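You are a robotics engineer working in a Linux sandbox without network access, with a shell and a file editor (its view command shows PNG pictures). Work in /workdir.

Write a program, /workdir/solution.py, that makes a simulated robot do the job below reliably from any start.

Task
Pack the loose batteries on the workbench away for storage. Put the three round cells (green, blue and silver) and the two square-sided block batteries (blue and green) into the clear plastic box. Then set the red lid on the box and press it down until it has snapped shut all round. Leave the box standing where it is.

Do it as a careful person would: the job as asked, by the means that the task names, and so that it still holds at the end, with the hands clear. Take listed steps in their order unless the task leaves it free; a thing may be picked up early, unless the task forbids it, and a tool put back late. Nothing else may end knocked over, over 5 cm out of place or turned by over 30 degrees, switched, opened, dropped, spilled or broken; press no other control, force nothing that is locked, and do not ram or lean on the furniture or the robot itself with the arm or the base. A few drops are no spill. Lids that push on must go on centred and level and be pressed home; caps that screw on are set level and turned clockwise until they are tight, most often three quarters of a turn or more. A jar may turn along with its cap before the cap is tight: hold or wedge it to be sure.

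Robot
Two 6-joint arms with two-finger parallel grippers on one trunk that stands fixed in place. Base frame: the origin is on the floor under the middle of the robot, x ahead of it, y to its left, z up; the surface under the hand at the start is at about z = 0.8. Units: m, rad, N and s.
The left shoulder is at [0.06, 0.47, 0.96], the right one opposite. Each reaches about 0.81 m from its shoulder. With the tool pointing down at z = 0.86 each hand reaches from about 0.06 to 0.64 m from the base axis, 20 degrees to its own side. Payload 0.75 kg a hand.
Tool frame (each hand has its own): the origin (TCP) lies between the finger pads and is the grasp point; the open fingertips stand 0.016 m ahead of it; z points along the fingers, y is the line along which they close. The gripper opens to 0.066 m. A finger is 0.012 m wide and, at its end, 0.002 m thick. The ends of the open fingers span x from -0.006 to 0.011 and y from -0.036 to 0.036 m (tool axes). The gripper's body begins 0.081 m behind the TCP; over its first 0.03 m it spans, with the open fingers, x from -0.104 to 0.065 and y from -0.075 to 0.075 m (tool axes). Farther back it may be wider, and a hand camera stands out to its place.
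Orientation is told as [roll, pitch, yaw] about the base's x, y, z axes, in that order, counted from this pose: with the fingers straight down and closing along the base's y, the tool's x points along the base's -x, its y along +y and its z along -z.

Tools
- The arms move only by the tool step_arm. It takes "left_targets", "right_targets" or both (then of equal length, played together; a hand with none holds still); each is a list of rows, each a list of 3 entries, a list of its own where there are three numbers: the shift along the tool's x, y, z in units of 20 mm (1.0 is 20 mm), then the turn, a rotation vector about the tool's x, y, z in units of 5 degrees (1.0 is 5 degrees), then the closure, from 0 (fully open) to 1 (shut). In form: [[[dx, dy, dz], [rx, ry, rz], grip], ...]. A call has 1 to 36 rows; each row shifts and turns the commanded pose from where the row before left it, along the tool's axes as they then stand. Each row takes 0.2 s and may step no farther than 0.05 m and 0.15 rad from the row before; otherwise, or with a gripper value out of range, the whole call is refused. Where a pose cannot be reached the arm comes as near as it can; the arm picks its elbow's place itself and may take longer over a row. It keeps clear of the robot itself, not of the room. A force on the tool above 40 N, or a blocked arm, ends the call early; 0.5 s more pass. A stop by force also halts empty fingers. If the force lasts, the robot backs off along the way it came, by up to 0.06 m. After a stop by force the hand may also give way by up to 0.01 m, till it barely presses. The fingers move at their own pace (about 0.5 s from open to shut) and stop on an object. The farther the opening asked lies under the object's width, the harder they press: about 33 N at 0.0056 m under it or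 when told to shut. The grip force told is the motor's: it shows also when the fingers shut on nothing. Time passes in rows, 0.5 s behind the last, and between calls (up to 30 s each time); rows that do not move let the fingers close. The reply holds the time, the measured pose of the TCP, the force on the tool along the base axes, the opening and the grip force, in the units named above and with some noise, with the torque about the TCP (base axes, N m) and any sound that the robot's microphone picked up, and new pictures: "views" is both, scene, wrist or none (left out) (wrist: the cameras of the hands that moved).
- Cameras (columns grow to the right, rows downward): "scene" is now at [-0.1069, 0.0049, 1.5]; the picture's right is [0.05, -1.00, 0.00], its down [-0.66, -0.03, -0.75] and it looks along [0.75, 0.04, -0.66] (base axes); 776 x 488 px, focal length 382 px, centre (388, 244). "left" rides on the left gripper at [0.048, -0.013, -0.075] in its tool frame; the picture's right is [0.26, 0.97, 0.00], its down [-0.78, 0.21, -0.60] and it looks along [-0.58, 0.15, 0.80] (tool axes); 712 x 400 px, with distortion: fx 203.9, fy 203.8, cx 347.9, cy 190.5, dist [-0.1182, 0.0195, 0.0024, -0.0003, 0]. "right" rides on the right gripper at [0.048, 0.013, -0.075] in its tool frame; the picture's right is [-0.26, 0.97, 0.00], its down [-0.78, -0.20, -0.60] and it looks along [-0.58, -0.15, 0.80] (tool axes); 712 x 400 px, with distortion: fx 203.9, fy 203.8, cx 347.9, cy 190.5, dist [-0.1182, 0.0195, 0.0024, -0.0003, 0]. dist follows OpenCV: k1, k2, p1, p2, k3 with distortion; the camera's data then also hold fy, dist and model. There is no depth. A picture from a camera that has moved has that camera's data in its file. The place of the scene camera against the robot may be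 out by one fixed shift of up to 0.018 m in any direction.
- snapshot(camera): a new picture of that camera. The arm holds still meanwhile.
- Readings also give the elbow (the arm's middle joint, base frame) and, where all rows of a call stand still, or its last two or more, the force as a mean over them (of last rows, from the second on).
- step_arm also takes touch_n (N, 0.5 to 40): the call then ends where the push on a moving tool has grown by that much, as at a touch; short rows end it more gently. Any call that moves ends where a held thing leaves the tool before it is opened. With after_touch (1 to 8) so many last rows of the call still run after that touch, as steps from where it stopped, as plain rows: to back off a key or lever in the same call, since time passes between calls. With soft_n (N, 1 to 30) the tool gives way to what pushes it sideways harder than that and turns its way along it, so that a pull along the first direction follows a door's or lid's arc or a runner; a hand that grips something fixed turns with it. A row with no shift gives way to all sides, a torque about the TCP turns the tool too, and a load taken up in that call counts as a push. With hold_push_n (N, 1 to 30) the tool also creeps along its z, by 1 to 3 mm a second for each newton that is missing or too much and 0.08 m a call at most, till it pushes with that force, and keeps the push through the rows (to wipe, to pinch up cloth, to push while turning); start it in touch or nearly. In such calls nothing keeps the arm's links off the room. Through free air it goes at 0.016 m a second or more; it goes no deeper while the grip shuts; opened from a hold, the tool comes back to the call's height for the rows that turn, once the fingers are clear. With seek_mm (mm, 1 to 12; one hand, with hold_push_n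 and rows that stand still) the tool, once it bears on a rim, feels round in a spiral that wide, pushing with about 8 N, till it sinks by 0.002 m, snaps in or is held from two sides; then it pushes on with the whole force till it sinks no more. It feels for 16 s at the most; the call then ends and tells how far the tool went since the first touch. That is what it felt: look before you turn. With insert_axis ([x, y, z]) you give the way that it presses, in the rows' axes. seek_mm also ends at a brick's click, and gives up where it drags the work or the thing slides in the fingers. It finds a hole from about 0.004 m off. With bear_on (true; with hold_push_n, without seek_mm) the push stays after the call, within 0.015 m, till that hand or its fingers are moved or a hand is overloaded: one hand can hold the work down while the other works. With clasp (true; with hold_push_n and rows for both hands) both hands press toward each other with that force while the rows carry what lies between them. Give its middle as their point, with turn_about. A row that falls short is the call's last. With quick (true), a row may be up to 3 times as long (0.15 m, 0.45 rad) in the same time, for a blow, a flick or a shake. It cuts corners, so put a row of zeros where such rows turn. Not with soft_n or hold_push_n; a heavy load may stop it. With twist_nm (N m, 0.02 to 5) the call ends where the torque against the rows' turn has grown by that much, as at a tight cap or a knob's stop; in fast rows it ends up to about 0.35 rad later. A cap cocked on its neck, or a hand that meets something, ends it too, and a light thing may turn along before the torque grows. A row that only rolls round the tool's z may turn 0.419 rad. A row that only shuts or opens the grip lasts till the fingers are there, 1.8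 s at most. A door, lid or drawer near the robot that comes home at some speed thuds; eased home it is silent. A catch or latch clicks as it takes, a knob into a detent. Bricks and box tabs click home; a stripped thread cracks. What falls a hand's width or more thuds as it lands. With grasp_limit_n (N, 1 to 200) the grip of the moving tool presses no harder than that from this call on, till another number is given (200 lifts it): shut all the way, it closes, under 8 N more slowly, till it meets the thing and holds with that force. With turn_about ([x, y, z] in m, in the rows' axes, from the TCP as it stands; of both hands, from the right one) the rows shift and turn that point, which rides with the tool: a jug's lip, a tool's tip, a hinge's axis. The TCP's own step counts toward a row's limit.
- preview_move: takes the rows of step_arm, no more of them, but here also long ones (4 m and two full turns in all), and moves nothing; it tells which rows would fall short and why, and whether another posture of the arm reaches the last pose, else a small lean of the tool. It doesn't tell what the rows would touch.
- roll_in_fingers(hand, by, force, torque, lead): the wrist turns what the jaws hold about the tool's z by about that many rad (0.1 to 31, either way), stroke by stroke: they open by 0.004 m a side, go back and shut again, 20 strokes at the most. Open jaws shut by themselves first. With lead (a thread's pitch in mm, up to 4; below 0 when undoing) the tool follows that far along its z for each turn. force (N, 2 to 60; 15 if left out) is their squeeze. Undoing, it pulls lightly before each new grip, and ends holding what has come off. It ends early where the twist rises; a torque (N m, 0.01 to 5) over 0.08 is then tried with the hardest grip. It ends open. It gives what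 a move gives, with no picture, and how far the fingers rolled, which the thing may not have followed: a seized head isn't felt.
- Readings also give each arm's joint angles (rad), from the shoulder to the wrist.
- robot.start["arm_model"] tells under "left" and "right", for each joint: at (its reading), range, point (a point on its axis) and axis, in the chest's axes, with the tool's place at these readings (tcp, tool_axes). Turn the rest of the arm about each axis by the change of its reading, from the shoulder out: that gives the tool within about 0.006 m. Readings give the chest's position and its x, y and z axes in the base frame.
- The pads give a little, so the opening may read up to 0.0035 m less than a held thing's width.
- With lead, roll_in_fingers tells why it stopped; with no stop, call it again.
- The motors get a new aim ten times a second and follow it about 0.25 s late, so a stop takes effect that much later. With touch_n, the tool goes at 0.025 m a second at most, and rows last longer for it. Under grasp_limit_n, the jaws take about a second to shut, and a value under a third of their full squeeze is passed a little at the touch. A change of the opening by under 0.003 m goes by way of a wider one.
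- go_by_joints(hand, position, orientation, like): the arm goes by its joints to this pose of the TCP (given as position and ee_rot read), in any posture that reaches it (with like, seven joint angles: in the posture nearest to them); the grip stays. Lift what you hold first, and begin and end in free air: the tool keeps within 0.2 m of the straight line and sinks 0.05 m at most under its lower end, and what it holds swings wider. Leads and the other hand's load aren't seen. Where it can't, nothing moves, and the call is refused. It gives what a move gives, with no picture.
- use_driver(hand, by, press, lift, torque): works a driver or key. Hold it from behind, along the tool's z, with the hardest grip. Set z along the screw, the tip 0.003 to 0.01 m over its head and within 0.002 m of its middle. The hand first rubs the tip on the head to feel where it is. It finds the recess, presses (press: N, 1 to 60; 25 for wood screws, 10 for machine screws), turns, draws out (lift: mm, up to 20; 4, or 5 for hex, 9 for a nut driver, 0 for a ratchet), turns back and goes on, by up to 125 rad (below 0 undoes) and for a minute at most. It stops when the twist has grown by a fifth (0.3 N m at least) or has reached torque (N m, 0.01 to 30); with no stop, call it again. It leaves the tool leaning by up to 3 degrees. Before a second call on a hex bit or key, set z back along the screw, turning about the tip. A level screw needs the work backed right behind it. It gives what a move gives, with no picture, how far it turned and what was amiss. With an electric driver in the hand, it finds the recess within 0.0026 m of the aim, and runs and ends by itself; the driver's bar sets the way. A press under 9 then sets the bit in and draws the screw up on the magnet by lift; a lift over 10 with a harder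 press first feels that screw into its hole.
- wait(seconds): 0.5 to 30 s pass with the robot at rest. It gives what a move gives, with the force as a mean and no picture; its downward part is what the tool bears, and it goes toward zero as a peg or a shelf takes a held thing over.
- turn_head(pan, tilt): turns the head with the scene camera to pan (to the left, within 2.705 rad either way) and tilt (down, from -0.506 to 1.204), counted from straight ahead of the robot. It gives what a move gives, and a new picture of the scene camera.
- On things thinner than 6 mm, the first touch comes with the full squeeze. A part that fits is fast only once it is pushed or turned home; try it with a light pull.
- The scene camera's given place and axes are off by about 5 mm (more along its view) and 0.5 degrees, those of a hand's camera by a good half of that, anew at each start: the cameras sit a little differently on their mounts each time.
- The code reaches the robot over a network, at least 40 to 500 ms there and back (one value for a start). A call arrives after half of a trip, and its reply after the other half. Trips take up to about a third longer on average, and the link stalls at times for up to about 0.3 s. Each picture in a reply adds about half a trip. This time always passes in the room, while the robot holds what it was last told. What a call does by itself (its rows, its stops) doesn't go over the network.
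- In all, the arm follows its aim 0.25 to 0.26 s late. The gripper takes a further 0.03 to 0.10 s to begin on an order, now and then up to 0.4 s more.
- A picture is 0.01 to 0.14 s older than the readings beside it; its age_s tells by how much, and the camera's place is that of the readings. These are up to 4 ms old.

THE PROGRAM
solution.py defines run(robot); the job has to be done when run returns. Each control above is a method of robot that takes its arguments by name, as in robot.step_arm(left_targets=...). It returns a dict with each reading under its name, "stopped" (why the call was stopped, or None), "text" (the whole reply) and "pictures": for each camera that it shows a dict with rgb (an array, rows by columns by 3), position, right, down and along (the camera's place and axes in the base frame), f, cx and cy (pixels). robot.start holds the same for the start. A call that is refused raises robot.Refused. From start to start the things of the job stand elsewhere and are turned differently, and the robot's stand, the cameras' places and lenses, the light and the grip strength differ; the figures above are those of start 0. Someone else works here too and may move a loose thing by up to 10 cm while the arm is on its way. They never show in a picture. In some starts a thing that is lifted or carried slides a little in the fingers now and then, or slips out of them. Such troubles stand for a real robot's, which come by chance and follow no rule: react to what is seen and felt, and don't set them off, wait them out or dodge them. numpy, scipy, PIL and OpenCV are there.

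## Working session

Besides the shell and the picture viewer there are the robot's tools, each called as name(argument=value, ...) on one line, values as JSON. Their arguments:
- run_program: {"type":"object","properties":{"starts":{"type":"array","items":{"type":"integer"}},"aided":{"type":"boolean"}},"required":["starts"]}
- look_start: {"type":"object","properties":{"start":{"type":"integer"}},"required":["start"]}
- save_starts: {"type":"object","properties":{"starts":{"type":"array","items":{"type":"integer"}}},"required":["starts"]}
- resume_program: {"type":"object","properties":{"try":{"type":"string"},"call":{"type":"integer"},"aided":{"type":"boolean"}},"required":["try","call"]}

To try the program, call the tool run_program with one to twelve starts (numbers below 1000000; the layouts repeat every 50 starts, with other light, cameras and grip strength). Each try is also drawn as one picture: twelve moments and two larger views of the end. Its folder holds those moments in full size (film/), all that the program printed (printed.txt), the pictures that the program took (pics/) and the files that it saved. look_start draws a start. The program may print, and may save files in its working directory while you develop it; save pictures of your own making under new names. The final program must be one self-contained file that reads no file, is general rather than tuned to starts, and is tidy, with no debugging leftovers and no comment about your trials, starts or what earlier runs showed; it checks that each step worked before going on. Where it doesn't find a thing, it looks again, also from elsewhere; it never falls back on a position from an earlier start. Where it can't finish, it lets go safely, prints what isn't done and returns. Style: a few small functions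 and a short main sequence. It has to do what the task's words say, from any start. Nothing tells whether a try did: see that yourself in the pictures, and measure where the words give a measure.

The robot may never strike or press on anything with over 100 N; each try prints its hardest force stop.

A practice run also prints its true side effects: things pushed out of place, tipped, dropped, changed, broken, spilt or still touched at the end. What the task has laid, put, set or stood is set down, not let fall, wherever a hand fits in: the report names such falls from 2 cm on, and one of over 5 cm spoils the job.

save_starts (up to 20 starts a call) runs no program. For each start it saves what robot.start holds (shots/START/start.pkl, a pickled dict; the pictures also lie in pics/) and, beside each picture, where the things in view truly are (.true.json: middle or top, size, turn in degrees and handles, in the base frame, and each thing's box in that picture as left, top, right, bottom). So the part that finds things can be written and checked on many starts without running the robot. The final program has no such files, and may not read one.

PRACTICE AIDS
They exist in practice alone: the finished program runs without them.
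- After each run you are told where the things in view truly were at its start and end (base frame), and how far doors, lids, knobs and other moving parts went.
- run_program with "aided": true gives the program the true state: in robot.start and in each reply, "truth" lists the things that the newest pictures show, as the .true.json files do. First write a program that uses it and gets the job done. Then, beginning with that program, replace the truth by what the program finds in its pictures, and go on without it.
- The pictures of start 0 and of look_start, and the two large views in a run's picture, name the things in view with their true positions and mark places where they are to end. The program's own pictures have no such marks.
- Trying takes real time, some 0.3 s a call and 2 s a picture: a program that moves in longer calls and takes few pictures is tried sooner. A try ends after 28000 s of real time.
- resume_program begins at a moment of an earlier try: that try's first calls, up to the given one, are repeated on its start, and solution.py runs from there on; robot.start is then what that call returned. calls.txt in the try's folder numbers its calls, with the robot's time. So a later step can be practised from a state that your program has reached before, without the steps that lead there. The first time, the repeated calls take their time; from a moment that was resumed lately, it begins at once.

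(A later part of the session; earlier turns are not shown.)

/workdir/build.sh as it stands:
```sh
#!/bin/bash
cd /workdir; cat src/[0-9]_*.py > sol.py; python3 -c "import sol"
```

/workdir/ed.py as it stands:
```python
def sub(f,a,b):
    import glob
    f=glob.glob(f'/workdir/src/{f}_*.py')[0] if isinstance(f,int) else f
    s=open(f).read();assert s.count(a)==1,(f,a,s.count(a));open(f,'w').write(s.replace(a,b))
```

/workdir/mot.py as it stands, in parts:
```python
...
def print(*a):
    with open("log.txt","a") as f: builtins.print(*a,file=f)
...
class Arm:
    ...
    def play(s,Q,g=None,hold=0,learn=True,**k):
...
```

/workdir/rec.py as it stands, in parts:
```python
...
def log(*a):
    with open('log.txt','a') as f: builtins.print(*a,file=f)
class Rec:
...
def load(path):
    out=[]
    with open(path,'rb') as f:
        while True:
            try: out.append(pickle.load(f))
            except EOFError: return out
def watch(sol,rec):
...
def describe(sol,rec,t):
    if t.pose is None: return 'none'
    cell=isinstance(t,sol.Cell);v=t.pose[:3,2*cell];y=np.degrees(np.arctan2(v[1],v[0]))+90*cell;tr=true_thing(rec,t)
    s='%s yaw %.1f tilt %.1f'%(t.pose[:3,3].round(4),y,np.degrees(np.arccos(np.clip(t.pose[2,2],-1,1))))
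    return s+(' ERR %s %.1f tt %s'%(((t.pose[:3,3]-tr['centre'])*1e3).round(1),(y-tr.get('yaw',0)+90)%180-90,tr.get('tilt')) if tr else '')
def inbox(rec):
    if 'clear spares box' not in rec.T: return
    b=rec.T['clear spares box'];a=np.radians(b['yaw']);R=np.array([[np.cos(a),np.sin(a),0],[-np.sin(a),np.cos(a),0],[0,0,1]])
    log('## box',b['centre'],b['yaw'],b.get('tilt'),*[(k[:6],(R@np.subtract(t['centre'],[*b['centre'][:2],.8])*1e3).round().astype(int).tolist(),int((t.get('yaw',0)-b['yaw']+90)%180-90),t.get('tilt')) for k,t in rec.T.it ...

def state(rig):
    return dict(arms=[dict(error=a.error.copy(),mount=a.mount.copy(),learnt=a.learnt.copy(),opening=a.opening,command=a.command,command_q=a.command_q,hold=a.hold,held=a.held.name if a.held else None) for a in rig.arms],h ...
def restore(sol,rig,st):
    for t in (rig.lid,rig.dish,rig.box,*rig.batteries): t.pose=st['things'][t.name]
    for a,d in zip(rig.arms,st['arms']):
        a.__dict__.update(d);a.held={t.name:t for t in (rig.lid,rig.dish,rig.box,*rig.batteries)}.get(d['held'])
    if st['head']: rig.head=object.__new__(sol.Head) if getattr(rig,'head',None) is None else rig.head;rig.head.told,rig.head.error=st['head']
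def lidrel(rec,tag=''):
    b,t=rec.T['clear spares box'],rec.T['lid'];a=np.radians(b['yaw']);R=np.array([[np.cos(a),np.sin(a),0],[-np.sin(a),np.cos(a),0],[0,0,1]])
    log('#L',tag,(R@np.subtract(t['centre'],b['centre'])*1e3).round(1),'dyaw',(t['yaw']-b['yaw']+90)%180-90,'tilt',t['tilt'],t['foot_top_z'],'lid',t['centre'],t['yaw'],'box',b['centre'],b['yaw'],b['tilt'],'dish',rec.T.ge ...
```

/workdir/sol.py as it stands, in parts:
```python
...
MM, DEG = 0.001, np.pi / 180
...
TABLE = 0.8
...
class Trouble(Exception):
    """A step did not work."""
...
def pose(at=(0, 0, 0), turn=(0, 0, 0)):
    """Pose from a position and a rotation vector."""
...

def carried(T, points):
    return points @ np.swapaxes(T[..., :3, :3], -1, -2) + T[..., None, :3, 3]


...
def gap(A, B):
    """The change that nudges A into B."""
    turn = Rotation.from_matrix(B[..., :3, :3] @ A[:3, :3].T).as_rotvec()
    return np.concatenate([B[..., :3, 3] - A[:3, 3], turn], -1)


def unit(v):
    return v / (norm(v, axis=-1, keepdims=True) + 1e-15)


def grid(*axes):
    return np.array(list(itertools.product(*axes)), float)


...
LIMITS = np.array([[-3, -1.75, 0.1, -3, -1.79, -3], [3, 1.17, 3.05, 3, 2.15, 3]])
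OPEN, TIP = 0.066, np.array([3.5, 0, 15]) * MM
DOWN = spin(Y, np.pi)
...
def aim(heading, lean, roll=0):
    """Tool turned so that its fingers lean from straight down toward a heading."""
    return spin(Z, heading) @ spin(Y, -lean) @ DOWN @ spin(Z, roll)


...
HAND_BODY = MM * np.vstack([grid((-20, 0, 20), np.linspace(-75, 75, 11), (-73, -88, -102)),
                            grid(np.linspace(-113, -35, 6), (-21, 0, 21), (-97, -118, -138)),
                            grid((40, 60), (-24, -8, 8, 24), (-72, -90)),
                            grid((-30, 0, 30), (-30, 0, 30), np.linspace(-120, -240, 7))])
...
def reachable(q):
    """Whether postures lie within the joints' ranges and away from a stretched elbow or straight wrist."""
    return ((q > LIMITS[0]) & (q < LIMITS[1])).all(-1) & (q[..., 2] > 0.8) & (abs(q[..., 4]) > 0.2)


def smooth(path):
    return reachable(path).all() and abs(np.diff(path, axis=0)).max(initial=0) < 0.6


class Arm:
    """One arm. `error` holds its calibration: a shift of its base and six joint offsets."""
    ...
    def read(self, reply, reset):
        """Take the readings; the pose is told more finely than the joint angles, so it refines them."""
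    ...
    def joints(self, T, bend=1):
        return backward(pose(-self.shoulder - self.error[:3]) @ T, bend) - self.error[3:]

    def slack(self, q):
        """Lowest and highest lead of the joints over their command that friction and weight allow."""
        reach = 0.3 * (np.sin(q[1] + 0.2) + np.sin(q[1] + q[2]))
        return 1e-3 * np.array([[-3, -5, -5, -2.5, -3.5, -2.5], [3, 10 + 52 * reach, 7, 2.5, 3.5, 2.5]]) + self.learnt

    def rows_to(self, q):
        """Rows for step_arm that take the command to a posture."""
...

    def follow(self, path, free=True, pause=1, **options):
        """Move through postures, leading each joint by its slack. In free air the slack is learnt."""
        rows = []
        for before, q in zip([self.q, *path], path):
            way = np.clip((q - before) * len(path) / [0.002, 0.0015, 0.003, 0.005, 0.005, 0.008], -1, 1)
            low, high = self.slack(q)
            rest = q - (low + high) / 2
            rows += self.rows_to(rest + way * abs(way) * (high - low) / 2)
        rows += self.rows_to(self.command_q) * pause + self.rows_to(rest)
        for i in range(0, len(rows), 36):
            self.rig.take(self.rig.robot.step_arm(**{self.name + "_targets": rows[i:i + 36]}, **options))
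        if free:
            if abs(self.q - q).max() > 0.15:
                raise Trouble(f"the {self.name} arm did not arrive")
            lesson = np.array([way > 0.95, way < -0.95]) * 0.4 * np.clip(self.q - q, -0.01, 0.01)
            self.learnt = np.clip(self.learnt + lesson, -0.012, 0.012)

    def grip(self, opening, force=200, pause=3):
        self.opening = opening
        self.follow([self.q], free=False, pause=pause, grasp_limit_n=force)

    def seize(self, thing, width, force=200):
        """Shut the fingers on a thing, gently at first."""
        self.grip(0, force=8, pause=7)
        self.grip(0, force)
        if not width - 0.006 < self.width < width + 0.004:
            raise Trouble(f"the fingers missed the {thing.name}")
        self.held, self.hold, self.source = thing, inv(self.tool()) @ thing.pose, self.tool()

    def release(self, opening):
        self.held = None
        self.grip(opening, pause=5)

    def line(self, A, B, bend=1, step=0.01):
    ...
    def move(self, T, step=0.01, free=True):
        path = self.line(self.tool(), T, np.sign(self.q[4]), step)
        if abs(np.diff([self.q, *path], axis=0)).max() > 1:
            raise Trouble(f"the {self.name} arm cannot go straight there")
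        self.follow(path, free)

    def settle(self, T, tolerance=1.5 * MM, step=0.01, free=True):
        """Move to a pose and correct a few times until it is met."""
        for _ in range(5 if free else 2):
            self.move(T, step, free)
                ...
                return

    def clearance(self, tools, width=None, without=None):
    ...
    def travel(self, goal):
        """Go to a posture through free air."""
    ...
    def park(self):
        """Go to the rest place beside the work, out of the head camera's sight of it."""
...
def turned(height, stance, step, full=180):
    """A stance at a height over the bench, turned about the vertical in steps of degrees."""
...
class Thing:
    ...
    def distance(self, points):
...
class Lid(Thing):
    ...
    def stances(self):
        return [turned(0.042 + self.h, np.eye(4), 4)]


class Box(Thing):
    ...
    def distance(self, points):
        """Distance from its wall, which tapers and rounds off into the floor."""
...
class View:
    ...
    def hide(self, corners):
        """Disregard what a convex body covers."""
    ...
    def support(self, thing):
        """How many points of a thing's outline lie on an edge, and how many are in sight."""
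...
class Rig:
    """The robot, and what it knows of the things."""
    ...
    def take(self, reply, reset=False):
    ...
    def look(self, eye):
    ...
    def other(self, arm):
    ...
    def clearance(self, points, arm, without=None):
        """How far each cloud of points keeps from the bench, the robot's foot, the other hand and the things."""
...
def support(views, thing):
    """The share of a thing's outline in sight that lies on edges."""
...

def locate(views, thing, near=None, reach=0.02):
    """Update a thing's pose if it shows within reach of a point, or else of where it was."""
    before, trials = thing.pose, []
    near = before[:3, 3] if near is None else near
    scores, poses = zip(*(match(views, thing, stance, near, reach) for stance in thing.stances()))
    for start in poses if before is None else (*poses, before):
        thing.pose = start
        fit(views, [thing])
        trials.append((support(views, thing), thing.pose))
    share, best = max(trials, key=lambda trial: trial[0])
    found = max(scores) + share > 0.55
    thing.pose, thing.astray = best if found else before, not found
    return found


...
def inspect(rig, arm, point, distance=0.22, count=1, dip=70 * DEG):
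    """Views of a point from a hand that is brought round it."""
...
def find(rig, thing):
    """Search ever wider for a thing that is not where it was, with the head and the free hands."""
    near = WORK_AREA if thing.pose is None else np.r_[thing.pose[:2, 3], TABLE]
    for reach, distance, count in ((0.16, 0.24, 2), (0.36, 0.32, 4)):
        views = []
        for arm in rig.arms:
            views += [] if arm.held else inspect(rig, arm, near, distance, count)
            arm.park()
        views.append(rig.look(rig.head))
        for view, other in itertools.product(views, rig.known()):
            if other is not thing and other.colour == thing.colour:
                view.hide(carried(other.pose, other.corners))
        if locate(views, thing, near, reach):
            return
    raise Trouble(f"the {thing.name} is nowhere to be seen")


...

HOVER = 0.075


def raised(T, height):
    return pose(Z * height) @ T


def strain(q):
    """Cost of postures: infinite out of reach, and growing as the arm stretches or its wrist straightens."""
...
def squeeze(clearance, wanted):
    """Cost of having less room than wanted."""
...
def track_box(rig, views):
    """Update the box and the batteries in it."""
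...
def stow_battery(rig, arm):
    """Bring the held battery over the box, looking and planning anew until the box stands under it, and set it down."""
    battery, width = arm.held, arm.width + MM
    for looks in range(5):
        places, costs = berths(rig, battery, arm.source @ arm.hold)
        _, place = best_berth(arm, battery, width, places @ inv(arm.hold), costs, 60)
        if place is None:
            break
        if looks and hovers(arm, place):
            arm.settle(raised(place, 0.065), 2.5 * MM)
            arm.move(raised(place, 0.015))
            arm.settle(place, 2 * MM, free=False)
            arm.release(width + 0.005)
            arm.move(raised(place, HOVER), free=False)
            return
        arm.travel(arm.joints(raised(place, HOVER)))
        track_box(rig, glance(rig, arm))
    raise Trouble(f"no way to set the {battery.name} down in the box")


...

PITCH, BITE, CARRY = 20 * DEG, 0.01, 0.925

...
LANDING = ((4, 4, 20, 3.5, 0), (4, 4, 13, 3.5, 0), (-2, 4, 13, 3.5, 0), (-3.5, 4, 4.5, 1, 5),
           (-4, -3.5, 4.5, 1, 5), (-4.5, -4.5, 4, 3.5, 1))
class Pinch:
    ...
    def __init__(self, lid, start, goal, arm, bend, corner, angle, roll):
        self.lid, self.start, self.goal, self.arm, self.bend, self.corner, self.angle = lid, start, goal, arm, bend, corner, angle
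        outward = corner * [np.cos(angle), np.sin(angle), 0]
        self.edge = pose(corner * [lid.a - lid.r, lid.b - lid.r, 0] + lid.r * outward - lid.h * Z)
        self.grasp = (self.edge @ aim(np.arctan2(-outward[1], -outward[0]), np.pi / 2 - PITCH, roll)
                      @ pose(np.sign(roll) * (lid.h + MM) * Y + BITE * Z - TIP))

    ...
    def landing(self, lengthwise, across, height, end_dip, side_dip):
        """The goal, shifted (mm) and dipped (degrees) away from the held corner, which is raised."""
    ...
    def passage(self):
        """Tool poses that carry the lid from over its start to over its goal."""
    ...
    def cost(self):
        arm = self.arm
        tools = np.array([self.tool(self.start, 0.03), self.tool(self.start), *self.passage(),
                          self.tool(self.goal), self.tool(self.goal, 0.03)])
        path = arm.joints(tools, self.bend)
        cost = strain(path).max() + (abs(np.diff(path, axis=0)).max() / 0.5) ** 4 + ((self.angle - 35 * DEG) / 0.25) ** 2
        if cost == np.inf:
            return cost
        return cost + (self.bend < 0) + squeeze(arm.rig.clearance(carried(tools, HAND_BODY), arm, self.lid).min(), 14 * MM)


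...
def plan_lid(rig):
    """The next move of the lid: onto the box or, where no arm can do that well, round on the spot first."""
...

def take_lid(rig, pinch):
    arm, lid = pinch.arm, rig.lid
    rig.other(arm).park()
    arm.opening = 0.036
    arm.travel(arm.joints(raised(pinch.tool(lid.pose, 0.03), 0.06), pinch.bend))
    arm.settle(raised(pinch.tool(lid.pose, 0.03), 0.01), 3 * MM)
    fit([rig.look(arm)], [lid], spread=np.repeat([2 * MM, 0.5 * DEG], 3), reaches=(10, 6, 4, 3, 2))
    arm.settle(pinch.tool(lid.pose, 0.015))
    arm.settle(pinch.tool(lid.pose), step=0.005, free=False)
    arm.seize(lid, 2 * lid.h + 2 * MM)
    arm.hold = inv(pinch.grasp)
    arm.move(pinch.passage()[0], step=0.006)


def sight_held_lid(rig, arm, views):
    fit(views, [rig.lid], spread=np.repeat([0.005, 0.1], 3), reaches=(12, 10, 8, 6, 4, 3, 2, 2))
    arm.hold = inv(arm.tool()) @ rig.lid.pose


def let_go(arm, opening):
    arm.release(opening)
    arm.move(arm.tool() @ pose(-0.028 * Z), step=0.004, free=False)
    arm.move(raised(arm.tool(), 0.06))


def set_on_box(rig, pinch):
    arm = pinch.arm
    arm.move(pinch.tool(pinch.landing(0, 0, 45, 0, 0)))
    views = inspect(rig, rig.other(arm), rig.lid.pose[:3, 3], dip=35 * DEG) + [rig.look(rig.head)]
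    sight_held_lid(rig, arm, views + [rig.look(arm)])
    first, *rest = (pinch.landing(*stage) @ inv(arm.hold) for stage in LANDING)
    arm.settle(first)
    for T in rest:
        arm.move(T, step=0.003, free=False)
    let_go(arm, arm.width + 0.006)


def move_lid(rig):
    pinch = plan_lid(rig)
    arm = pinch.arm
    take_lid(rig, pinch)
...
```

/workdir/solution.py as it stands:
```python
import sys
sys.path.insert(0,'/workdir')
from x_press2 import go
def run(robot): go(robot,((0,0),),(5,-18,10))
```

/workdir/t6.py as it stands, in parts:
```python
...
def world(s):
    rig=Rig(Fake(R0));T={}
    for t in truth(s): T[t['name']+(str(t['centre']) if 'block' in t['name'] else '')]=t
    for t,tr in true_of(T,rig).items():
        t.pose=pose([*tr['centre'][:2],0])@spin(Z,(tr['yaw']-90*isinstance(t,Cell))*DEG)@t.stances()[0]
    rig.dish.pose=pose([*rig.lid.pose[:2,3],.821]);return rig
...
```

```bash
cd /workdir && sed -i 's/@t.stances()\[0\]$/@t.stances()[0][0]/' t6.py && python3 t7.py | sed 's/  */ /g'
```

```text
0 9 [ 0.38 -0.02] [ 0.41 -0.24] r b1 r1 ang 52 az 142>61 cost 2.9 clr [13. 30.] q [ 1.1 0.8 2. -0.9] [ 2.3 3. 0.8 -1.5] 0s
1 54 [0.29 0.06] [ 0.31 -0.14] r b1 r1 ang 44 az 134>79 cost 1.1 clr [13. 13.] q [ 1.7 1. 1.6 -1. ] [ 2.7 2.1 1.2 -1.5] 1s
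 l b1 r-1 ang 28 az -117>-98 cost 0.7 clr [13. 30.] q [ 1.2 -1.4 1.1 0.5] [ 2.2 -1.7 1.1 1.1] 1s
2 112 [0.39 0.01] [ 0.41 -0.19] r b1 r1 ang 36 az 54>84 cost 0.6 clr [13. 13.] q [ 2.6 2.4 1.1 -1.5] [ 2.1 1.5 1.2 -1.1] 1s
 l b1 r-1 ang 28 az -32>-40 cost 1.1 clr [13. 30.] q [1.3 1.7 0.7 2.6] [2.3 2.6 0.8 1.8] 1s
3 4 [0.28 0.03] [ 0.31 -0.14] r b1 r1 ang 28 az 118>148 cost 0.6 clr [13. 13.] q [ 2. 1.2 1.4 -1. ] [ 1.3 0.9 1.8 -0.9] 1s
 r b1 r-1 ang 44 az 76>140 cost 1.9 clr [13. 30.] q [2.6 2. 1.1 1.7] [1. 1.2 1.6 2.6] 1s
4 154 [0.41 0.04] [ 0.41 -0.14] r b1 r1 ang 36 az 54>118 cost 2.0 clr [13. 14.] q [ 2.6 2.6 1.1 -1.5] [ 0.9 1.3 1.4 -0.3] 0s
5 98 [0.32 0.01] [ 0.36 -0.19] r b1 r1 ang 44 az 134>142 cost 1.2 clr [13. 19.] q [ 1.5 0.9 1.7 -0.9] [ 1.1 1.1 1.7 -0.6] 0s
6 99 [0.37 0.01] [ 0.41 -0.19] r b1 r1 ang 36 az 54>63 cost 0.6 clr [13. 13.] q [ 2.6 2.4 1.1 -1.5] [ 2.3 2.8 0.8 -1.4] 0s
7 117 [ 0.33 -0.04] [ 0.36 -0.24] r b1 r-1 ang 28 az 118>145 cost 1.5 clr [13. 30.] q [1.8 0.9 1.6 2.1] [1. 1. 1.8 2.5] 0s
8 90 [ 0.39 -0.05] [ 0.41 -0.24] r b1 r1 ang 36 az 54>54 cost 0.6 clr [13. 19.] q [ 2.6 2.1 1.1 -1.4] [ 2.4 3. 0.9 -1.5] 0s
9 91 [ 0.32 -0.05] [ 0.36 -0.24] r b1 r1 ang 28 az 62>63 cost 1.1 clr [13. 20.] q [ 2.7 1.9 1.2 -1.5] [ 2.6 2.9 1. -1.5] 0s
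10 7 [ 0.34 -0.03] [ 0.36 -0.19] r b1 r1 ang 28 az 62>117 cost 1.0 clr [13. 13.] q [ 2.7 2.2 1.2 -1.5] [ 1.7 1.1 1.5 -0.9] 1s
 r b1 r-1 ang 52 az 93>135 cost 2.7 clr [13. 30.] q [2.1 1.4 1.3 2.1] [1. 1.1 1.6 2.6] 1s
11 90 [0.32 0.07] [ 0.31 -0.14] r b1 r1 ang 36 az 126>126 cost 0.4 clr [13. 25.] q [ 1.8 1.1 1.5 -1. ] [ 1.3 1.3 1.4 -0.6] 0s
12 90 [0.39 0. ] [ 0.41 -0.19] r b-1 r1 ang 36 az 54>54 cost 1.6 clr [13. 19.] q [ 2.6 -0.8 -1.1 1.7] [ 2.3 -0. -0.8 1.6] 0s
13 109 [ 0.33 -0.04] [ 0.36 -0.24] r b1 r-1 ang 28 az 118>137 cost 0.6 clr [13. 20.] q [1.8 0.9 1.6 2.1] [1.3 1.1 1.6 2.5] 0s
14 171 [0.34 0.09] [ 0.36 -0.14] r b1 r1 ang 36 az 54>109 cost 0.8 clr [13. 13.] q [ 2.7 2.7 1.2 -1.5] [ 1.8 1.2 1.4 -0.9] 1s
 r b1 r1 ang 52 az 93>119 cost 2.6 clr [13. 30.] q [ 2.1 1.5 1.2 -1. ] [ 1. 1.3 1.3 -0.4] 1s
15 170 [0.34 0.1 ] [ 0.36 -0.14] r b1 r1 ang 36 az 54>109 cost 0.8 clr [13. 13.] q [ 2.7 2.7 1.2 -1.5] [ 1.8 1.2 1.4 -0.9] 1s
 r b1 r1 ang 52 az 93>118 cost 2.3 clr [13. 30.] q [ 2.1 1.5 1.2 -1. ] [ 1. 1.3 1.3 -0.4] 1s
16 5 [ 0.34 -0.04] [ 0.36 -0.19] r b1 r1 ang 28 az 62>117 cost 1.0 clr [13. 13.] q [ 2.7 2.2 1.2 -1.5] [ 1.7 1.1 1.5 -0.9] 1s
 r b1 r-1 ang 52 az 93>133 cost 2.2 clr [13. 30.] q [2.1 1.4 1.3 2.1] [1.1 1.1 1.6 2.6] 1s
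17 147 [ 0.39 -0.04] [ 0.41 -0.24] r b1 r-1 ang 44 az 46>126 cost 1.3 clr [13. 13.] q [2.7 2.4 1.2 1.6] [1.2 0.9 1.8 2.4] 1s
 l b-1 r1 ang 36 az -46>-69 cost 2.9 clr [13. 30.] q [ 1.1 -1.3 -0.5 2.7] [ 2.2 0.4 -0.8 1.4] 1s
18 178 [0.29 0.04] [ 0.31 -0.14] r b1 r1 ang 28 az 118>148 cost 0.6 clr [13. 13.] q [ 2. 1.2 1.4 -1. ] [ 1.3 0.9 1.8 -0.9] 1s
 r b1 r1 ang 44 az 76>134 cost 1.4 clr [13. 30.] q [ 2.6 2. 1.1 -1.4] [ 1.1 1.2 1.5 -0.5] 1s
19 35 [ 0.39 -0. ] [ 0.41 -0.19] r b1 r1 ang 28 az 118>63 cost 0.6 clr [13. 21.] q [ 1.5 1. 1.6 -0.8] [ 2.3 2.8 0.8 -1.4] 0s
```

```bash
cd /workdir && python3 - <<'E'
from ed import sub
sub(2,'''def smooth(path):
    return reachable(path).all() and abs(np.diff(path, axis=0)).max(initial=0) < 0.6


''','')
sub(2,'''    def follow(self, path, free=True, pause=1, **options):
        """Move through postures, leading each joint by its slack. In free air the slack is learnt."""
        rows = []
''','''    def play(self, commands, **options):
        rows = []
        for count, q in enumerate(commands, 1):
            rows += self.rows_to(q)
            if len(rows) > 28 or count == len(commands):
                self.rig.take(self.rig.robot.step_arm(**{self.name + "_targets": rows}, **options))
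                rows = []

    def follow(self, path, free=True, pause=1, **options):
        """Move through postures, leading each joint by its slack. In free air the slack is learnt."""
        commands = []
''')
sub(2,'''            rows += self.rows_to(rest + way * abs(way) * (high - low) / 2)
        rows += self.rows_to(self.command_q) * pause + self.rows_to(rest)
        for i in range(0, len(rows), 36):
            self.rig.take(self.rig.robot.step_arm(**{self.name + "_targets": rows[i:i + 36]}, **options))
''','''            commands.append(rest + way * abs(way) * (high - low) / 2)
        self.play(commands + commands[-1:] * pause + [rest], **options)
''')
sub(2,'''        self.opening = opening
        self.follow(''','''        self.opening = min(opening, OPEN)
        self.follow(''')
sub(2,'''    def seize(self, thing, width, force=200):''','''    def seize(self, thing, width):''')
sub(2,'''        self.grip(0, force)
''','''        self.grip(0)
''')
sub(2,'''    def release(self, opening):
        self.held = None
        self.grip(opening, pause=5)
''','''    def let_go(self, play):
        """Open the fingers a little and take them away upward; level ones are drawn out first."""
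        self.held = None
        self.grip(self.width + play, pause=5)
        if self.tool()[2, 2] > -0.5:
            self.move(self.tool() @ pose(-0.028 * Z), step=0.004, free=False)
        self.move(raised(self.tool(), HOVER), free=False)

    def put_down(self, T, play):
        self.settle(raised(T, 0.065), 2.5 * MM)
        self.move(raised(T, 0.015))
        self.settle(T, 2 * MM, free=False)
        self.let_go(play)

    def put_back(self):
        self.move(raised(self.tool(), 0.03), free=False)
        self.travel(self.joints(raised(self.source, HOVER), np.sign(self.q[4])))
        self.held.astray = True
        self.put_down(self.source, 0.015)
''')
sub(2,'''OPEN, TIP = 0.066, np.array([3.5, 0, 15]) * MM''','''OPEN, TIP, HOVER = 0.066, np.array([3.5, 0, 15]) * MM, 0.075''')
sub(7,'''HOVER = 0.075


def raised(T, height):
    return pose(Z * height) @ T


''','')
sub(1,'''def carried(T, points):''','''def raised(T, height):
    return pose(Z * height) @ T


def carried(T, points):''')
sub(7,'''            arm.settle(raised(place, 0.065), 2.5 * MM)
            arm.move(raised(place, 0.015))
            arm.settle(place, 2 * MM, free=False)
            arm.release(width + 0.005)
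            arm.move(raised(place, HOVER), free=False)
            return
''','''            return arm.put_down(place, 0.006)
''')
sub(6,'''        if locate(views, thing, near, reach):
            return
''','''        if locate(views, thing, near, reach):
            return views
''')
sub(3,'''        return [turned(0.042 + self.h, np.eye(4), 4)]''','''        """On the dish, on the box, or on the bench, where it stands on the tabs at its ends."""
        return [turned(height + self.h, np.eye(4), 4) for height in (0.042, 0.053, 0.008)]''')
s=open('src/8_lid.py').read()
s=s[:s.index('def take_lid')]+'''def take_lid(rig, pinch):
    arm, lid = pinch.arm, rig.lid
    arm.opening = 0.036
    arm.travel(arm.joints(raised(pinch.tool(lid.pose, 0.03), HOVER), pinch.bend))
    confirm([rig.look(rig.head)], lid)
    arm.settle(raised(pinch.tool(lid.pose, 0.03), 0.01), 3 * MM)
    fit([rig.look(arm)], [lid], spread=np.repeat([2 * MM, 0.5 * DEG], 3), reaches=(10, 6, 4, 3, 2))
    arm.settle(pinch.tool(lid.pose, 0.015))
    arm.settle(pinch.tool(lid.pose), step=0.005, free=False)
    arm.seize(lid, 2 * lid.h + 3 * MM)
    arm.hold = inv(pinch.grasp)
    arm.move(pinch.passage()[0], step=0.006)


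def fit_tilt(views, lid):
    fit(views, [lid], spread=np.repeat([0.005, 0.1], 3), reaches=(12, 10, 8, 6, 4, 3, 2, 2))
    confirm(views, lid)


def set_on_box(rig, pinch):
    """See how the lid sits in the fingers and that the box stands under it, and hook it on."""
    arm, lid = pinch.arm, rig.lid
    views = inspect(rig, rig.other(arm), lid.pose[:3, 3], dip=35 * DEG) + [rig.look(rig.head)]
    fit_tilt(views + [rig.look(arm)], lid)
    arm.hold = inv(arm.tool()) @ lid.pose
    for view in views:
        view.hide(carried(lid.pose, lid.corners))
    confirm(views, rig.box)
    first, *rest = (pinch.landing(*stage) @ inv(arm.hold) for stage in LANDING)
    arm.settle(first)
    for T in rest:
        arm.move(T, step=0.003, free=False)
    arm.let_go(0.006)


def seated(rig):
    """Whether the lid lies on the box with no side caught on the rim."""
    corners = carried(inv(rig.box.pose) @ rig.lid.pose, rig.lid.corners)
    return norm(corners.mean(0)[:2]) < 0.02 and corners[:, 2].max() < rig.box.h + 0.0125


def cover(rig):
    """Move the lid until it is seen to be seated on the box."""
    for _ in range(5):
        views = find(rig, rig.lid)
        fit_tilt(views, rig.lid)
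        if seated(rig):
            return
        if rig.lid.distance(rig.box.pose[None, :3, 3]) > 0.05:
            track_box(rig, views)
        pinch = plan_lid(rig)
        take_lid(rig, pinch)
        pinch.arm.follow(pinch.arm.joints(pinch.passage(), pinch.bend))
        if pinch.goal[2, 3] > TABLE + 0.06:
            set_on_box(rig, pinch)
        else:
            pinch.arm.put_down(pinch.tool(pinch.goal), 0.018)
        rest(rig)
    raise Trouble("the lid does not seat")


def press_at(rig, spot):
    """Press on a spot with shut fingers. The arm yields outward, so it is aimed a little inward."""
    options = []
    for arm, lean in itertools.product(rig.arms, np.arange(0, 41, 5) * DEG):
        outward = unit((spot - arm.shoulder) * [1, 1, 0])
        tool = pose(spot) @ aim(np.arctan2(outward[1], outward[0]), lean) @ pose(-TIP)
        options.append((strain(arm.joints(tool)) + (lean / 0.5) ** 2, arm, tool, outward))
    _, arm, tool, outward = min(options, key=lambda option: option[0])
    rig.other(arm).park()
    arm.opening = 0
    arm.travel(arm.joints(raised(tool, 0.04)))
    arm.settle(raised(tool, 0.012), 3 * MM)
    arm.move(pose(-PRESS * (Z + 0.2 * outward)) @ tool, step=0.008, free=False)
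    arm.move(raised(tool, 0.04), free=False)


def press(rig):
    """Press on the middle of the lid and toward each end; it has to snap and to lie flat afterwards."""
    for spot in carried(rig.lid.pose, grid((0, 40, -40), (0,), (6,)) * MM):
        press_at(rig, spot)
    fit_tilt(find(rig, rig.lid), rig.lid)
    if not (rig.snaps and seated(rig)):
        raise Trouble("the lid did not snap shut")


'''
s=s.replace("PITCH, BITE, CARRY = 20 * DEG, 0.01, 0.925","PITCH, BITE, CARRY, PRESS = 20 * DEG, 0.01, 0.92, 0.018")
s=s.replace(" + ((self.angle - 35 * DEG) / 0.25) ** 2","").replace("self.corner, self.angle = lid, start, goal, arm, bend, corner, angle","self.corner = lid, start, goal, arm, bend, corner")
s=s.replace('''        return cost + (self.bend < 0) + squeeze(arm.rig.clearance(carried(tools, HAND_BODY), arm, self.lid).min(), 14 * MM)''','''        body = arm.rig.clearance(carried(tools, HAND_BODY), arm, self.lid).min()
        return cost + (self.bend < 0) + squeeze(body, 14 * MM) + squeeze(arm.clearance(tools[1], 0.018, self.lid), 3 * MM)''')
open('src/8_lid.py','w').write(s)
sub(6,'''def locate(views''','''def confirm(views, thing):
    if support(views, thing) < 0.2:
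        thing.astray = True
        raise Trouble(f"the {thing.name} is not where it should be")


def locate(views''')
E
cat > src/9_run.py <<'E'
# ---------------------------------------------------------------- the job

def rest(rig):
    """Put back whatever is held, and bring the hands to their rest places."""
    for arm in sorted(rig.arms, key=lambda arm: -arm.tool()[2, 3]):
        if arm.held:
            arm.put_back()
        elif arm.clearance(arm.tool()) < 0.01:
            arm.let_go(0.012)
        arm.park()


def attempt(rig, step, tries):
    """Try a step, from the rest places, until it works."""
    for _ in range(tries):
        try:
            rest(rig)
            step(rig)
            return True
        except (Trouble, rig.robot.Refused) as trouble:
            print(f"{step.__name__}: {trouble}")
    return False


def run(robot):
    rig = Rig(robot)
    if not (attempt(rig, survey, 6) and attempt(rig, pack, 14)):
        print("Not done: the batteries are not all in the box, and the lid is not on.")
    elif not attempt(rig, cover, 6):
        print("Not done: the lid is not on the box.")
    elif not attempt(rig, press, 3):
        print("Not done: the lid has not snapped shut.")
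    attempt(rig, rest, 3)
E
./build.sh; cat > drv_full.py <<'E'
import sys,os,glob
sys.path.insert(0,'/workdir')
import sol
from rec import *
def hook(robot):
    rec=Rec(robot);watch(sol,rec)
    oi=sol.Rig.__init__
    def init(self,r): oi(self,r);rec.rig=self
    sol.Rig.__init__=init
    old=sol.Arm.follow
    def follow(self,*a,**k):
        old(self,*a,**k);lid=rec.rig.lid
        if rec.T and lid.pose is not None and self.tool()[2,2]>-.8 and np.linalg.norm(self.tool()[:3,3]-lid.pose[:3,3])<0.11 and abs(self.tool()[2,3]-lid.pose[2,3])<.03:
            rec.snapshot(camera=self.name);lidrel(rec)
    sol.Arm.follow=follow
    of=sol.fit
    def fit(views,things,*a,**k):
        p=things[0].pose;of(views,things,*a,**k);t=things[0];g=sol.gap(p,t.pose)
        if 'spread' in k: log('  fit',rec.n,'pic',rec.np-1,t.name,'by',(g[:3]*1e3).round(1),np.degrees(g[3:]).round(1),describe(sol,rec,t),['%d/%d'%tuple(v.support(t)) for v in views])
    sol.fit=fit
    oc=sol.confirm
    def confirm(views,t):
        log('  conf',rec.n,t.name,'%.2f'%sol.support(views,t),['%d/%d'%tuple(v.support(t)) for v in views]);oc(views,t)
    sol.confirm=confirm
    def pr(*a): log('PRINT',rec.n,*a);print(*a)
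    sol.print=pr
    oa=sol.attempt
    def attempt(rig,step,n):
        ok=oa(rig,step,n);log('STEP',step.__name__,ok,rec.n,'t',rec.last['time']);inbox(rec)
        if rec.T: lidrel(rec,step.__name__)
        pickle.dump(state(rig),open(step.__name__+'.pkl','wb'));return ok
    sol.attempt=attempt
    return rec
def resume(robot,run,name):
    rec=hook(robot);rig=sol.Rig(rec);restore(sol,rig,pickle.load(open(f'/workdir/runs/{run}/{name}.pkl','rb')));rec.snapshot(camera='scene');return rec,rig
def run(robot): sol.run(hook(robot))
E
cat > full.py <<'E'
import sys
sys.path.insert(0,'/workdir')
from drv_full import run
E
cp full.py solution.py; df -h /workdir | tail -1; du -sh runs
```

```text
/dev/vda        252G  4.5G   77G   6% /
2.8G	runsTraceback (most recent call last):
  File "<stdin>", line 59, in <module>
  File "/workdir/ed.py", line 4, in sub
    s=open(f).read();assert s.count(a)==1,(f,a,s.count(a));open(f,'w').write(s.replace(a,b))
                            ^^^^^^^^^^^^^
AssertionError: ('/workdir/src/2_arm.py', 'OPEN, TIP = 0.066, np.array([3.5, 0, 15]) * MM', 0)
```

run_program(starts=[0,1,2,3,9,10], aided=true)

```text
start 0: the program crashed; ended at 0 s after 0 calls; force stops 0; side effects: none; picture: runs/034_start0/film.png
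truly, at the start (base frame, m): green rechargeable cell middle [0.5, 0.1, 0.807], turned 0.0 degrees; clear spares box middle [0.382, -0.017, 0.83], turned -171.0 degrees; blue rechargeable cell middle [0.44, 0.1, 0.807], turned 0.0 degrees; silver rechargeable cell middle [0.38, 0.1, 0.807], turned 0.0 degrees; block battery middle [0.545, 0.098, 0.824], turned -146.0 degrees; block battery middle [0.363, -0.104, 0.824], turned 168.0 degrees; lid middle [0.41, -0.24, 0.85], turned -90.0 degrees; steel parts dish middle [0.41, -0.24, 0.821], turned -90.0 degrees; soldering iron cord middle [0.628, -0.045, 0.808]; brass wool tip cleaner middle [0.66, -0.215, 0.814], turned -90.0 degrees; red spare board middle [0.6, 0.095, 0.804], turned -79.0 degrees; circuit board with a cold joint middle [0.65, -0.33, 0.806], turned -84.0 degrees
truly, at the end (base frame, m): green rechargeable cell middle [0.5, 0.1, 0.807], turned 0.0 degrees; clear spares box middle [0.382, -0.017, 0.83], turned -171.0 degrees; blue rechargeable cell middle [0.44, 0.1, 0.807], turned 0.0 degrees; silver rechargeable cell middle [0.38, 0.1, 0.807], turned 0.0 degrees; block battery middle [0.545, 0.098, 0.824], turned -146.0 degrees; block battery middle [0.363, -0.104, 0.824], turned 168.0 degrees; lid middle [0.41, -0.24, 0.85], turned -90.0 degrees; steel parts dish middle [0.41, -0.24, 0.821], turned -90.0 degrees; soldering iron cord middle [0.628, -0.045, 0.808]; brass wool tip cleaner middle [0.66, -0.215, 0.814], turned -90.0 degrees; red spare board middle [0.6, 0.095, 0.804], turned -79.0 degrees; circuit board with a cold joint middle [0.65, -0.33, 0.806], turned -84.0 degrees
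Traceback (most recent call last):
  File "/workdir/drv_full.py", line 36, in run
    def run(robot): sol.run(hook(robot))
                            ~~~~^^^^^^^
  File "/workdir/drv_full.py", line 21, in hook
    oc=sol.confirm
       ^^^^^^^^^^^
AttributeError: module 'sol' has no attribute 'confirm'

start 1: the program crashed; ended at 0 s after 0 calls; force stops 0; side effects: none; picture: runs/034_start1/film.png
truly, at the start (base frame, m): green rechargeable cell middle [0.4, 0.2, 0.807], turned 0.0 degrees; clear spares box middle [0.291, 0.062, 0.83], turned 54.0 degrees; blue rechargeable cell middle [0.34, 0.2, 0.807], turned 0.0 degrees; silver rechargeable cell middle [0.28, 0.2, 0.807], turned 0.0 degrees; block battery middle [0.449, 0.159, 0.824], turned 173.0 degrees; block battery middle [0.413, -0.002, 0.824], turned -159.0 degrees; lid middle [0.31, -0.14, 0.85], turned -90.0 degrees; steel parts dish middle [0.31, -0.14, 0.821], turned -90.0 degrees; red spare board middle [0.5, 0.195, 0.804], turned -79.0 degrees; soldering iron cord middle [0.528, 0.055, 0.808]; touch stylus middle [0.581, 0.331, 0.804], turned 104.0 degrees; brass wool tip cleaner middle [0.56, -0.115, 0.814], turned -90.0 degrees; marker pen middle [0.56, 0.43, 0.809], turned -20.0 degrees; cross screwdriver middle [0.64, 0.255, 0.815], turned -6.0 degrees; black spare board middle [0.495, 0.505, 0.804], turned -116.0 degrees; circuit board with a cold joint middle [0.55, -0.23, 0.806], turned -84.0 degrees
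truly, at the end (base frame, m): green rechargeable cell middle [0.4, 0.2, 0.807], turned 0.0 degrees; clear spares box middle [0.291, 0.062, 0.83], turned 54.0 degrees; blue rechargeable cell middle [0.34, 0.2, 0.807], turned 0.0 degrees; silver rechargeable cell middle [0.28, 0.2, 0.807], turned 0.0 degrees; block battery middle [0.449, 0.159, 0.824], turned 173.0 degrees; block battery middle [0.413, -0.002, 0.824], turned -159.0 degrees; lid middle [0.31, -0.14, 0.85], turned -90.0 degrees; steel parts dish middle [0.31, -0.14, 0.821], turned -90.0 degrees; red spare board middle [0.5, 0.195, 0.804], turned -79.0 degrees; soldering iron cord middle [0.528, 0.055, 0.808]; touch stylus middle [0.581, 0.331, 0.804], turned 104.0 degrees; brass wool tip cleaner middle [0.56, -0.115, 0.814], turned -90.0 degrees; marker pen middle [0.56, 0.43, 0.809], turned -20.0 degrees; cross screwdriver middle [0.64, 0.255, 0.815], turned -6.0 degrees; black spare board middle [0.495, 0.505, 0.804], turned -116.0 degrees; circuit board with a cold joint middle [0.55, -0.23, 0.806], turned -84.0 degrees
Traceback (most recent call last):
  File "/workdir/drv_full.py", line 36, in run
    def run(robot): sol.run(hook(robot))
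                            ~~~~^^^^^^^
  File "/workdir/drv_full.py", line 21, in hook
    oc=sol.confirm
       ^^^^^^^^^^^
AttributeError: module 'sol' has no attribute 'confirm'

start 2: the program crashed; ended at 0 s after 0 calls; force stops 0; side effects: none; picture: runs/034_start2/film.png
truly, at the start (base frame, m): green rechargeable cell middle [0.5, 0.15, 0.807], turned 0.0 degrees; clear spares box middle [0.391, 0.015, 0.83], turned -68.0 degrees; blue rechargeable cell middle [0.44, 0.15, 0.807], turned 0.0 degrees; silver rechargeable cell middle [0.38, 0.15, 0.807], turned 0.0 degrees; block battery middle [0.503, 0.096, 0.824], turned -17.0 degrees; block battery middle [0.522, -0.025, 0.824], turned -8.0 degrees; lid middle [0.41, -0.19, 0.85], turned -90.0 degrees; steel parts dish middle [0.41, -0.19, 0.821], turned -90.0 degrees; red spare board middle [0.6, 0.145, 0.804], turned -79.0 degrees
truly, at the end (base frame, m): green rechargeable cell middle [0.5, 0.15, 0.807], turned 0.0 degrees; clear spares box middle [0.391, 0.015, 0.83], turned -68.0 degrees; blue rechargeable cell middle [0.44, 0.15, 0.807], turned 0.0 degrees; silver rechargeable cell middle [0.38, 0.15, 0.807], turned 0.0 degrees; block battery middle [0.503, 0.096, 0.824], turned -17.0 degrees; block battery middle [0.522, -0.025, 0.824], turned -8.0 degrees; lid middle [0.41, -0.19, 0.85], turned -90.0 degrees; steel parts dish middle [0.41, -0.19, 0.821], turned -90.0 degrees; red spare board middle [0.6, 0.145, 0.804], turned -79.0 degrees
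Traceback (most recent call last):
  File "/workdir/drv_full.py", line 36, in run
    def run(robot): sol.run(hook(robot))
                            ~~~~^^^^^^^
  File "/workdir/drv_full.py", line 21, in hook
    oc=sol.confirm
       ^^^^^^^^^^^
AttributeError: module 'sol' has no attribute 'confirm'

start 3: the program crashed; ended at 0 s after 0 calls; force stops 0; side effects: none; picture: runs/034_start3/film.png
truly, at the start (base frame, m): green rechargeable cell middle [0.4, 0.2, 0.807], turned 0.0 degrees; clear spares box middle [0.28, 0.025, 0.83], turned 4.0 degrees; blue rechargeable cell middle [0.34, 0.2, 0.807], turned 0.0 degrees; silver rechargeable cell middle [0.28, 0.2, 0.807], turned 0.0 degrees; block battery middle [0.37, 0.131, 0.824], turned -96.0 degrees; block battery middle [0.419, 0.018, 0.824], turned -156.0 degrees; lid middle [0.31, -0.14, 0.85], turned -90.0 degrees; steel parts dish middle [0.31, -0.14, 0.821], turned -90.0 degrees; soldering iron cord middle [0.528, 0.055, 0.808]; brass wool tip cleaner middle [0.56, -0.115, 0.814], turned -90.0 degrees; red spare board middle [0.5, 0.195, 0.804], turned -79.0 degrees; circuit board with a cold joint middle [0.55, -0.23, 0.806], turned -84.0 degrees; soldering iron middle [0.65, -0.035, 0.838], turned 90.0 degrees; solder reel middle [0.645, -0.115, 0.813], turned -77.0 degrees; touch stylus middle [0.581, 0.331, 0.804], turned 104.0 degrees; heat dial middle [0.63, 0.1, 0.83], turned to -125.0 degrees (shut -125.0, open 125.0)
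truly, at the end (base frame, m): green rechargeable cell middle [0.4, 0.2, 0.807], turned 0.0 degrees; clear spares box middle [0.28, 0.025, 0.83], turned 4.0 degrees; blue rechargeable cell middle [0.34, 0.2, 0.807], turned 0.0 degrees; silver rechargeable cell middle [0.28, 0.2, 0.807], turned 0.0 degrees; block battery middle [0.37, 0.131, 0.824], turned -96.0 degrees; block battery middle [0.419, 0.018, 0.824], turned -156.0 degrees; lid middle [0.31, -0.14, 0.85], turned -90.0 degrees; steel parts dish middle [0.31, -0.14, 0.821], turned -90.0 degrees; soldering iron cord middle [0.528, 0.055, 0.808]; brass wool tip cleaner middle [0.56, -0.115, 0.814], turned -90.0 degrees; red spare board middle [0.5, 0.195, 0.804], turned -79.0 degrees; circuit board with a cold joint middle [0.55, -0.23, 0.806], turned -84.0 degrees; soldering iron middle [0.65, -0.035, 0.838], turned 90.0 degrees; solder reel middle [0.645, -0.115, 0.813], turned -77.0 degrees; touch stylus middle [0.581, 0.331, 0.804], turned 104.0 degrees; heat dial middle [0.63, 0.1, 0.83], turned to -125.0 degrees (shut -125.0, open 125.0)
truly, parts that move: heat dial turns from -125 (shut) to 125 (open) degrees: -125 at the start, -125 to -125 on the way, -125 at the end
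Traceback (most recent call last):
  File "/workdir/drv_full.py", line 36, in run
    def run(robot): sol.run(hook(robot))
                            ~~~~^^^^^^^
  File "/workdir/drv_full.py", line 21, in hook
    oc=sol.confirm
       ^^^^^^^^^^^
AttributeError: module 'sol' has no attribute 'confirm'

start 9: the program crashed; ended at 0 s after 0 calls; force stops 0; side effects: none; picture: runs/034_start9/film.png
truly, at the start (base frame, m): green rechargeable cell middle [0.45, 0.1, 0.807], turned 0.0 degrees; clear spares box middle [0.318, -0.051, 0.83], turned -89.0 degrees; blue rechargeable cell middle [0.39, 0.1, 0.807], turned 0.0 degrees; silver rechargeable cell middle [0.33, 0.1, 0.807], turned 0.0 degrees; block battery middle [0.48, -0.056, 0.824], turned 115.0 degrees; block battery middle [0.467, -0.101, 0.824], turned 95.0 degrees; lid middle [0.36, -0.24, 0.85], turned -90.0 degrees; steel parts dish middle [0.36, -0.24, 0.821], turned -90.0 degrees; soldering iron cord middle [0.578, -0.045, 0.808]; brass wool tip cleaner middle [0.61, -0.215, 0.814], turned -90.0 degrees; red spare board middle [0.55, 0.095, 0.804], turned -79.0 degrees; circuit board with a cold joint middle [0.6, -0.33, 0.806], turned -84.0 degrees; soldering iron middle [0.7, -0.135, 0.838], turned 90.0 degrees
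truly, at the end (base frame, m): green rechargeable cell middle [0.45, 0.1, 0.807], turned 0.0 degrees; clear spares box middle [0.318, -0.051, 0.83], turned -89.0 degrees; blue rechargeable cell middle [0.39, 0.1, 0.807], turned 0.0 degrees; silver rechargeable cell middle [0.33, 0.1, 0.807], turned 0.0 degrees; block battery middle [0.48, -0.056, 0.824], turned 115.0 degrees; block battery middle [0.467, -0.101, 0.824], turned 95.0 degrees; lid middle [0.36, -0.24, 0.85], turned -90.0 degrees; steel parts dish middle [0.36, -0.24, 0.821], turned -90.0 degrees; soldering iron cord middle [0.578, -0.045, 0.808]; brass wool tip cleaner middle [0.61, -0.215, 0.814], turned -90.0 degrees; red spare board middle [0.55, 0.095, 0.804], turned -79.0 degrees; circuit board with a cold joint middle [0.6, -0.33, 0.806], turned -84.0 degrees; soldering iron middle [0.7, -0.135, 0.838], turned 90.0 degrees
Traceback (most recent call last):
  File "/workdir/drv_full.py", line 36, in run
    def run(robot): sol.run(hook(robot))
                            ~~~~^^^^^^^
  File "/workdir/drv_full.py", line 21, in hook
    oc=sol.confirm
       ^^^^^^^^^^^
AttributeError: module 'sol' has no attribute 'confirm'

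start 10: the program crashed; ended at 0 s after 0 calls; force stops 0; side effects: none; picture: runs/034_start10/film.png
truly, at the start (base frame, m): green rechargeable cell middle [0.45, 0.15, 0.807], turned 0.0 degrees; clear spares box middle [0.335, -0.028, 0.83], turned 7.0 degrees; blue rechargeable cell middle [0.39, 0.15, 0.807], turned 0.0 degrees; silver rechargeable cell middle [0.33, 0.15, 0.807], turned 0.0 degrees; block battery middle [0.465, 0.066, 0.824], turned -55.0 degrees; block battery middle [0.498, -0.162, 0.824], turned 70.0 degrees; lid middle [0.36, -0.19, 0.85], turned -90.0 degrees; steel parts dish middle [0.36, -0.19, 0.821], turned -90.0 degrees; red spare board middle [0.55, 0.145, 0.804], turned -79.0 degrees; soldering iron cord middle [0.578, 0.005, 0.808]; brass wool tip cleaner middle [0.61, -0.165, 0.814], turned -90.0 degrees; touch stylus middle [0.631, 0.281, 0.804], turned 104.0 degrees
truly, at the end (base frame, m): green rechargeable cell middle [0.45, 0.15, 0.807], turned 0.0 degrees; clear spares box middle [0.335, -0.028, 0.83], turned 7.0 degrees; blue rechargeable cell middle [0.39, 0.15, 0.807], turned 0.0 degrees; silver rechargeable cell middle [0.33, 0.15, 0.807], turned 0.0 degrees; block battery middle [0.465, 0.066, 0.824], turned -55.0 degrees; block battery middle [0.498, -0.162, 0.824], turned 70.0 degrees; lid middle [0.36, -0.19, 0.85], turned -90.0 degrees; steel parts dish middle [0.36, -0.19, 0.821], turned -90.0 degrees; red spare board middle [0.55, 0.145, 0.804], turned -79.0 degrees; soldering iron cord middle [0.578, 0.005, 0.808]; brass wool tip cleaner middle [0.61, -0.165, 0.814], turned -90.0 degrees; touch stylus middle [0.631, 0.281, 0.804], turned 104.0 degrees
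Traceback (most recent call last):
  File "/workdir/drv_full.py", line 36, in run
    def run(robot): sol.run(hook(robot))
                            ~~~~^^^^^^^
  File "/workdir/drv_full.py", line 21, in hook
    oc=sol.confirm
       ^^^^^^^^^^^
AttributeError: module 'sol' has no attribute 'confirm'
```

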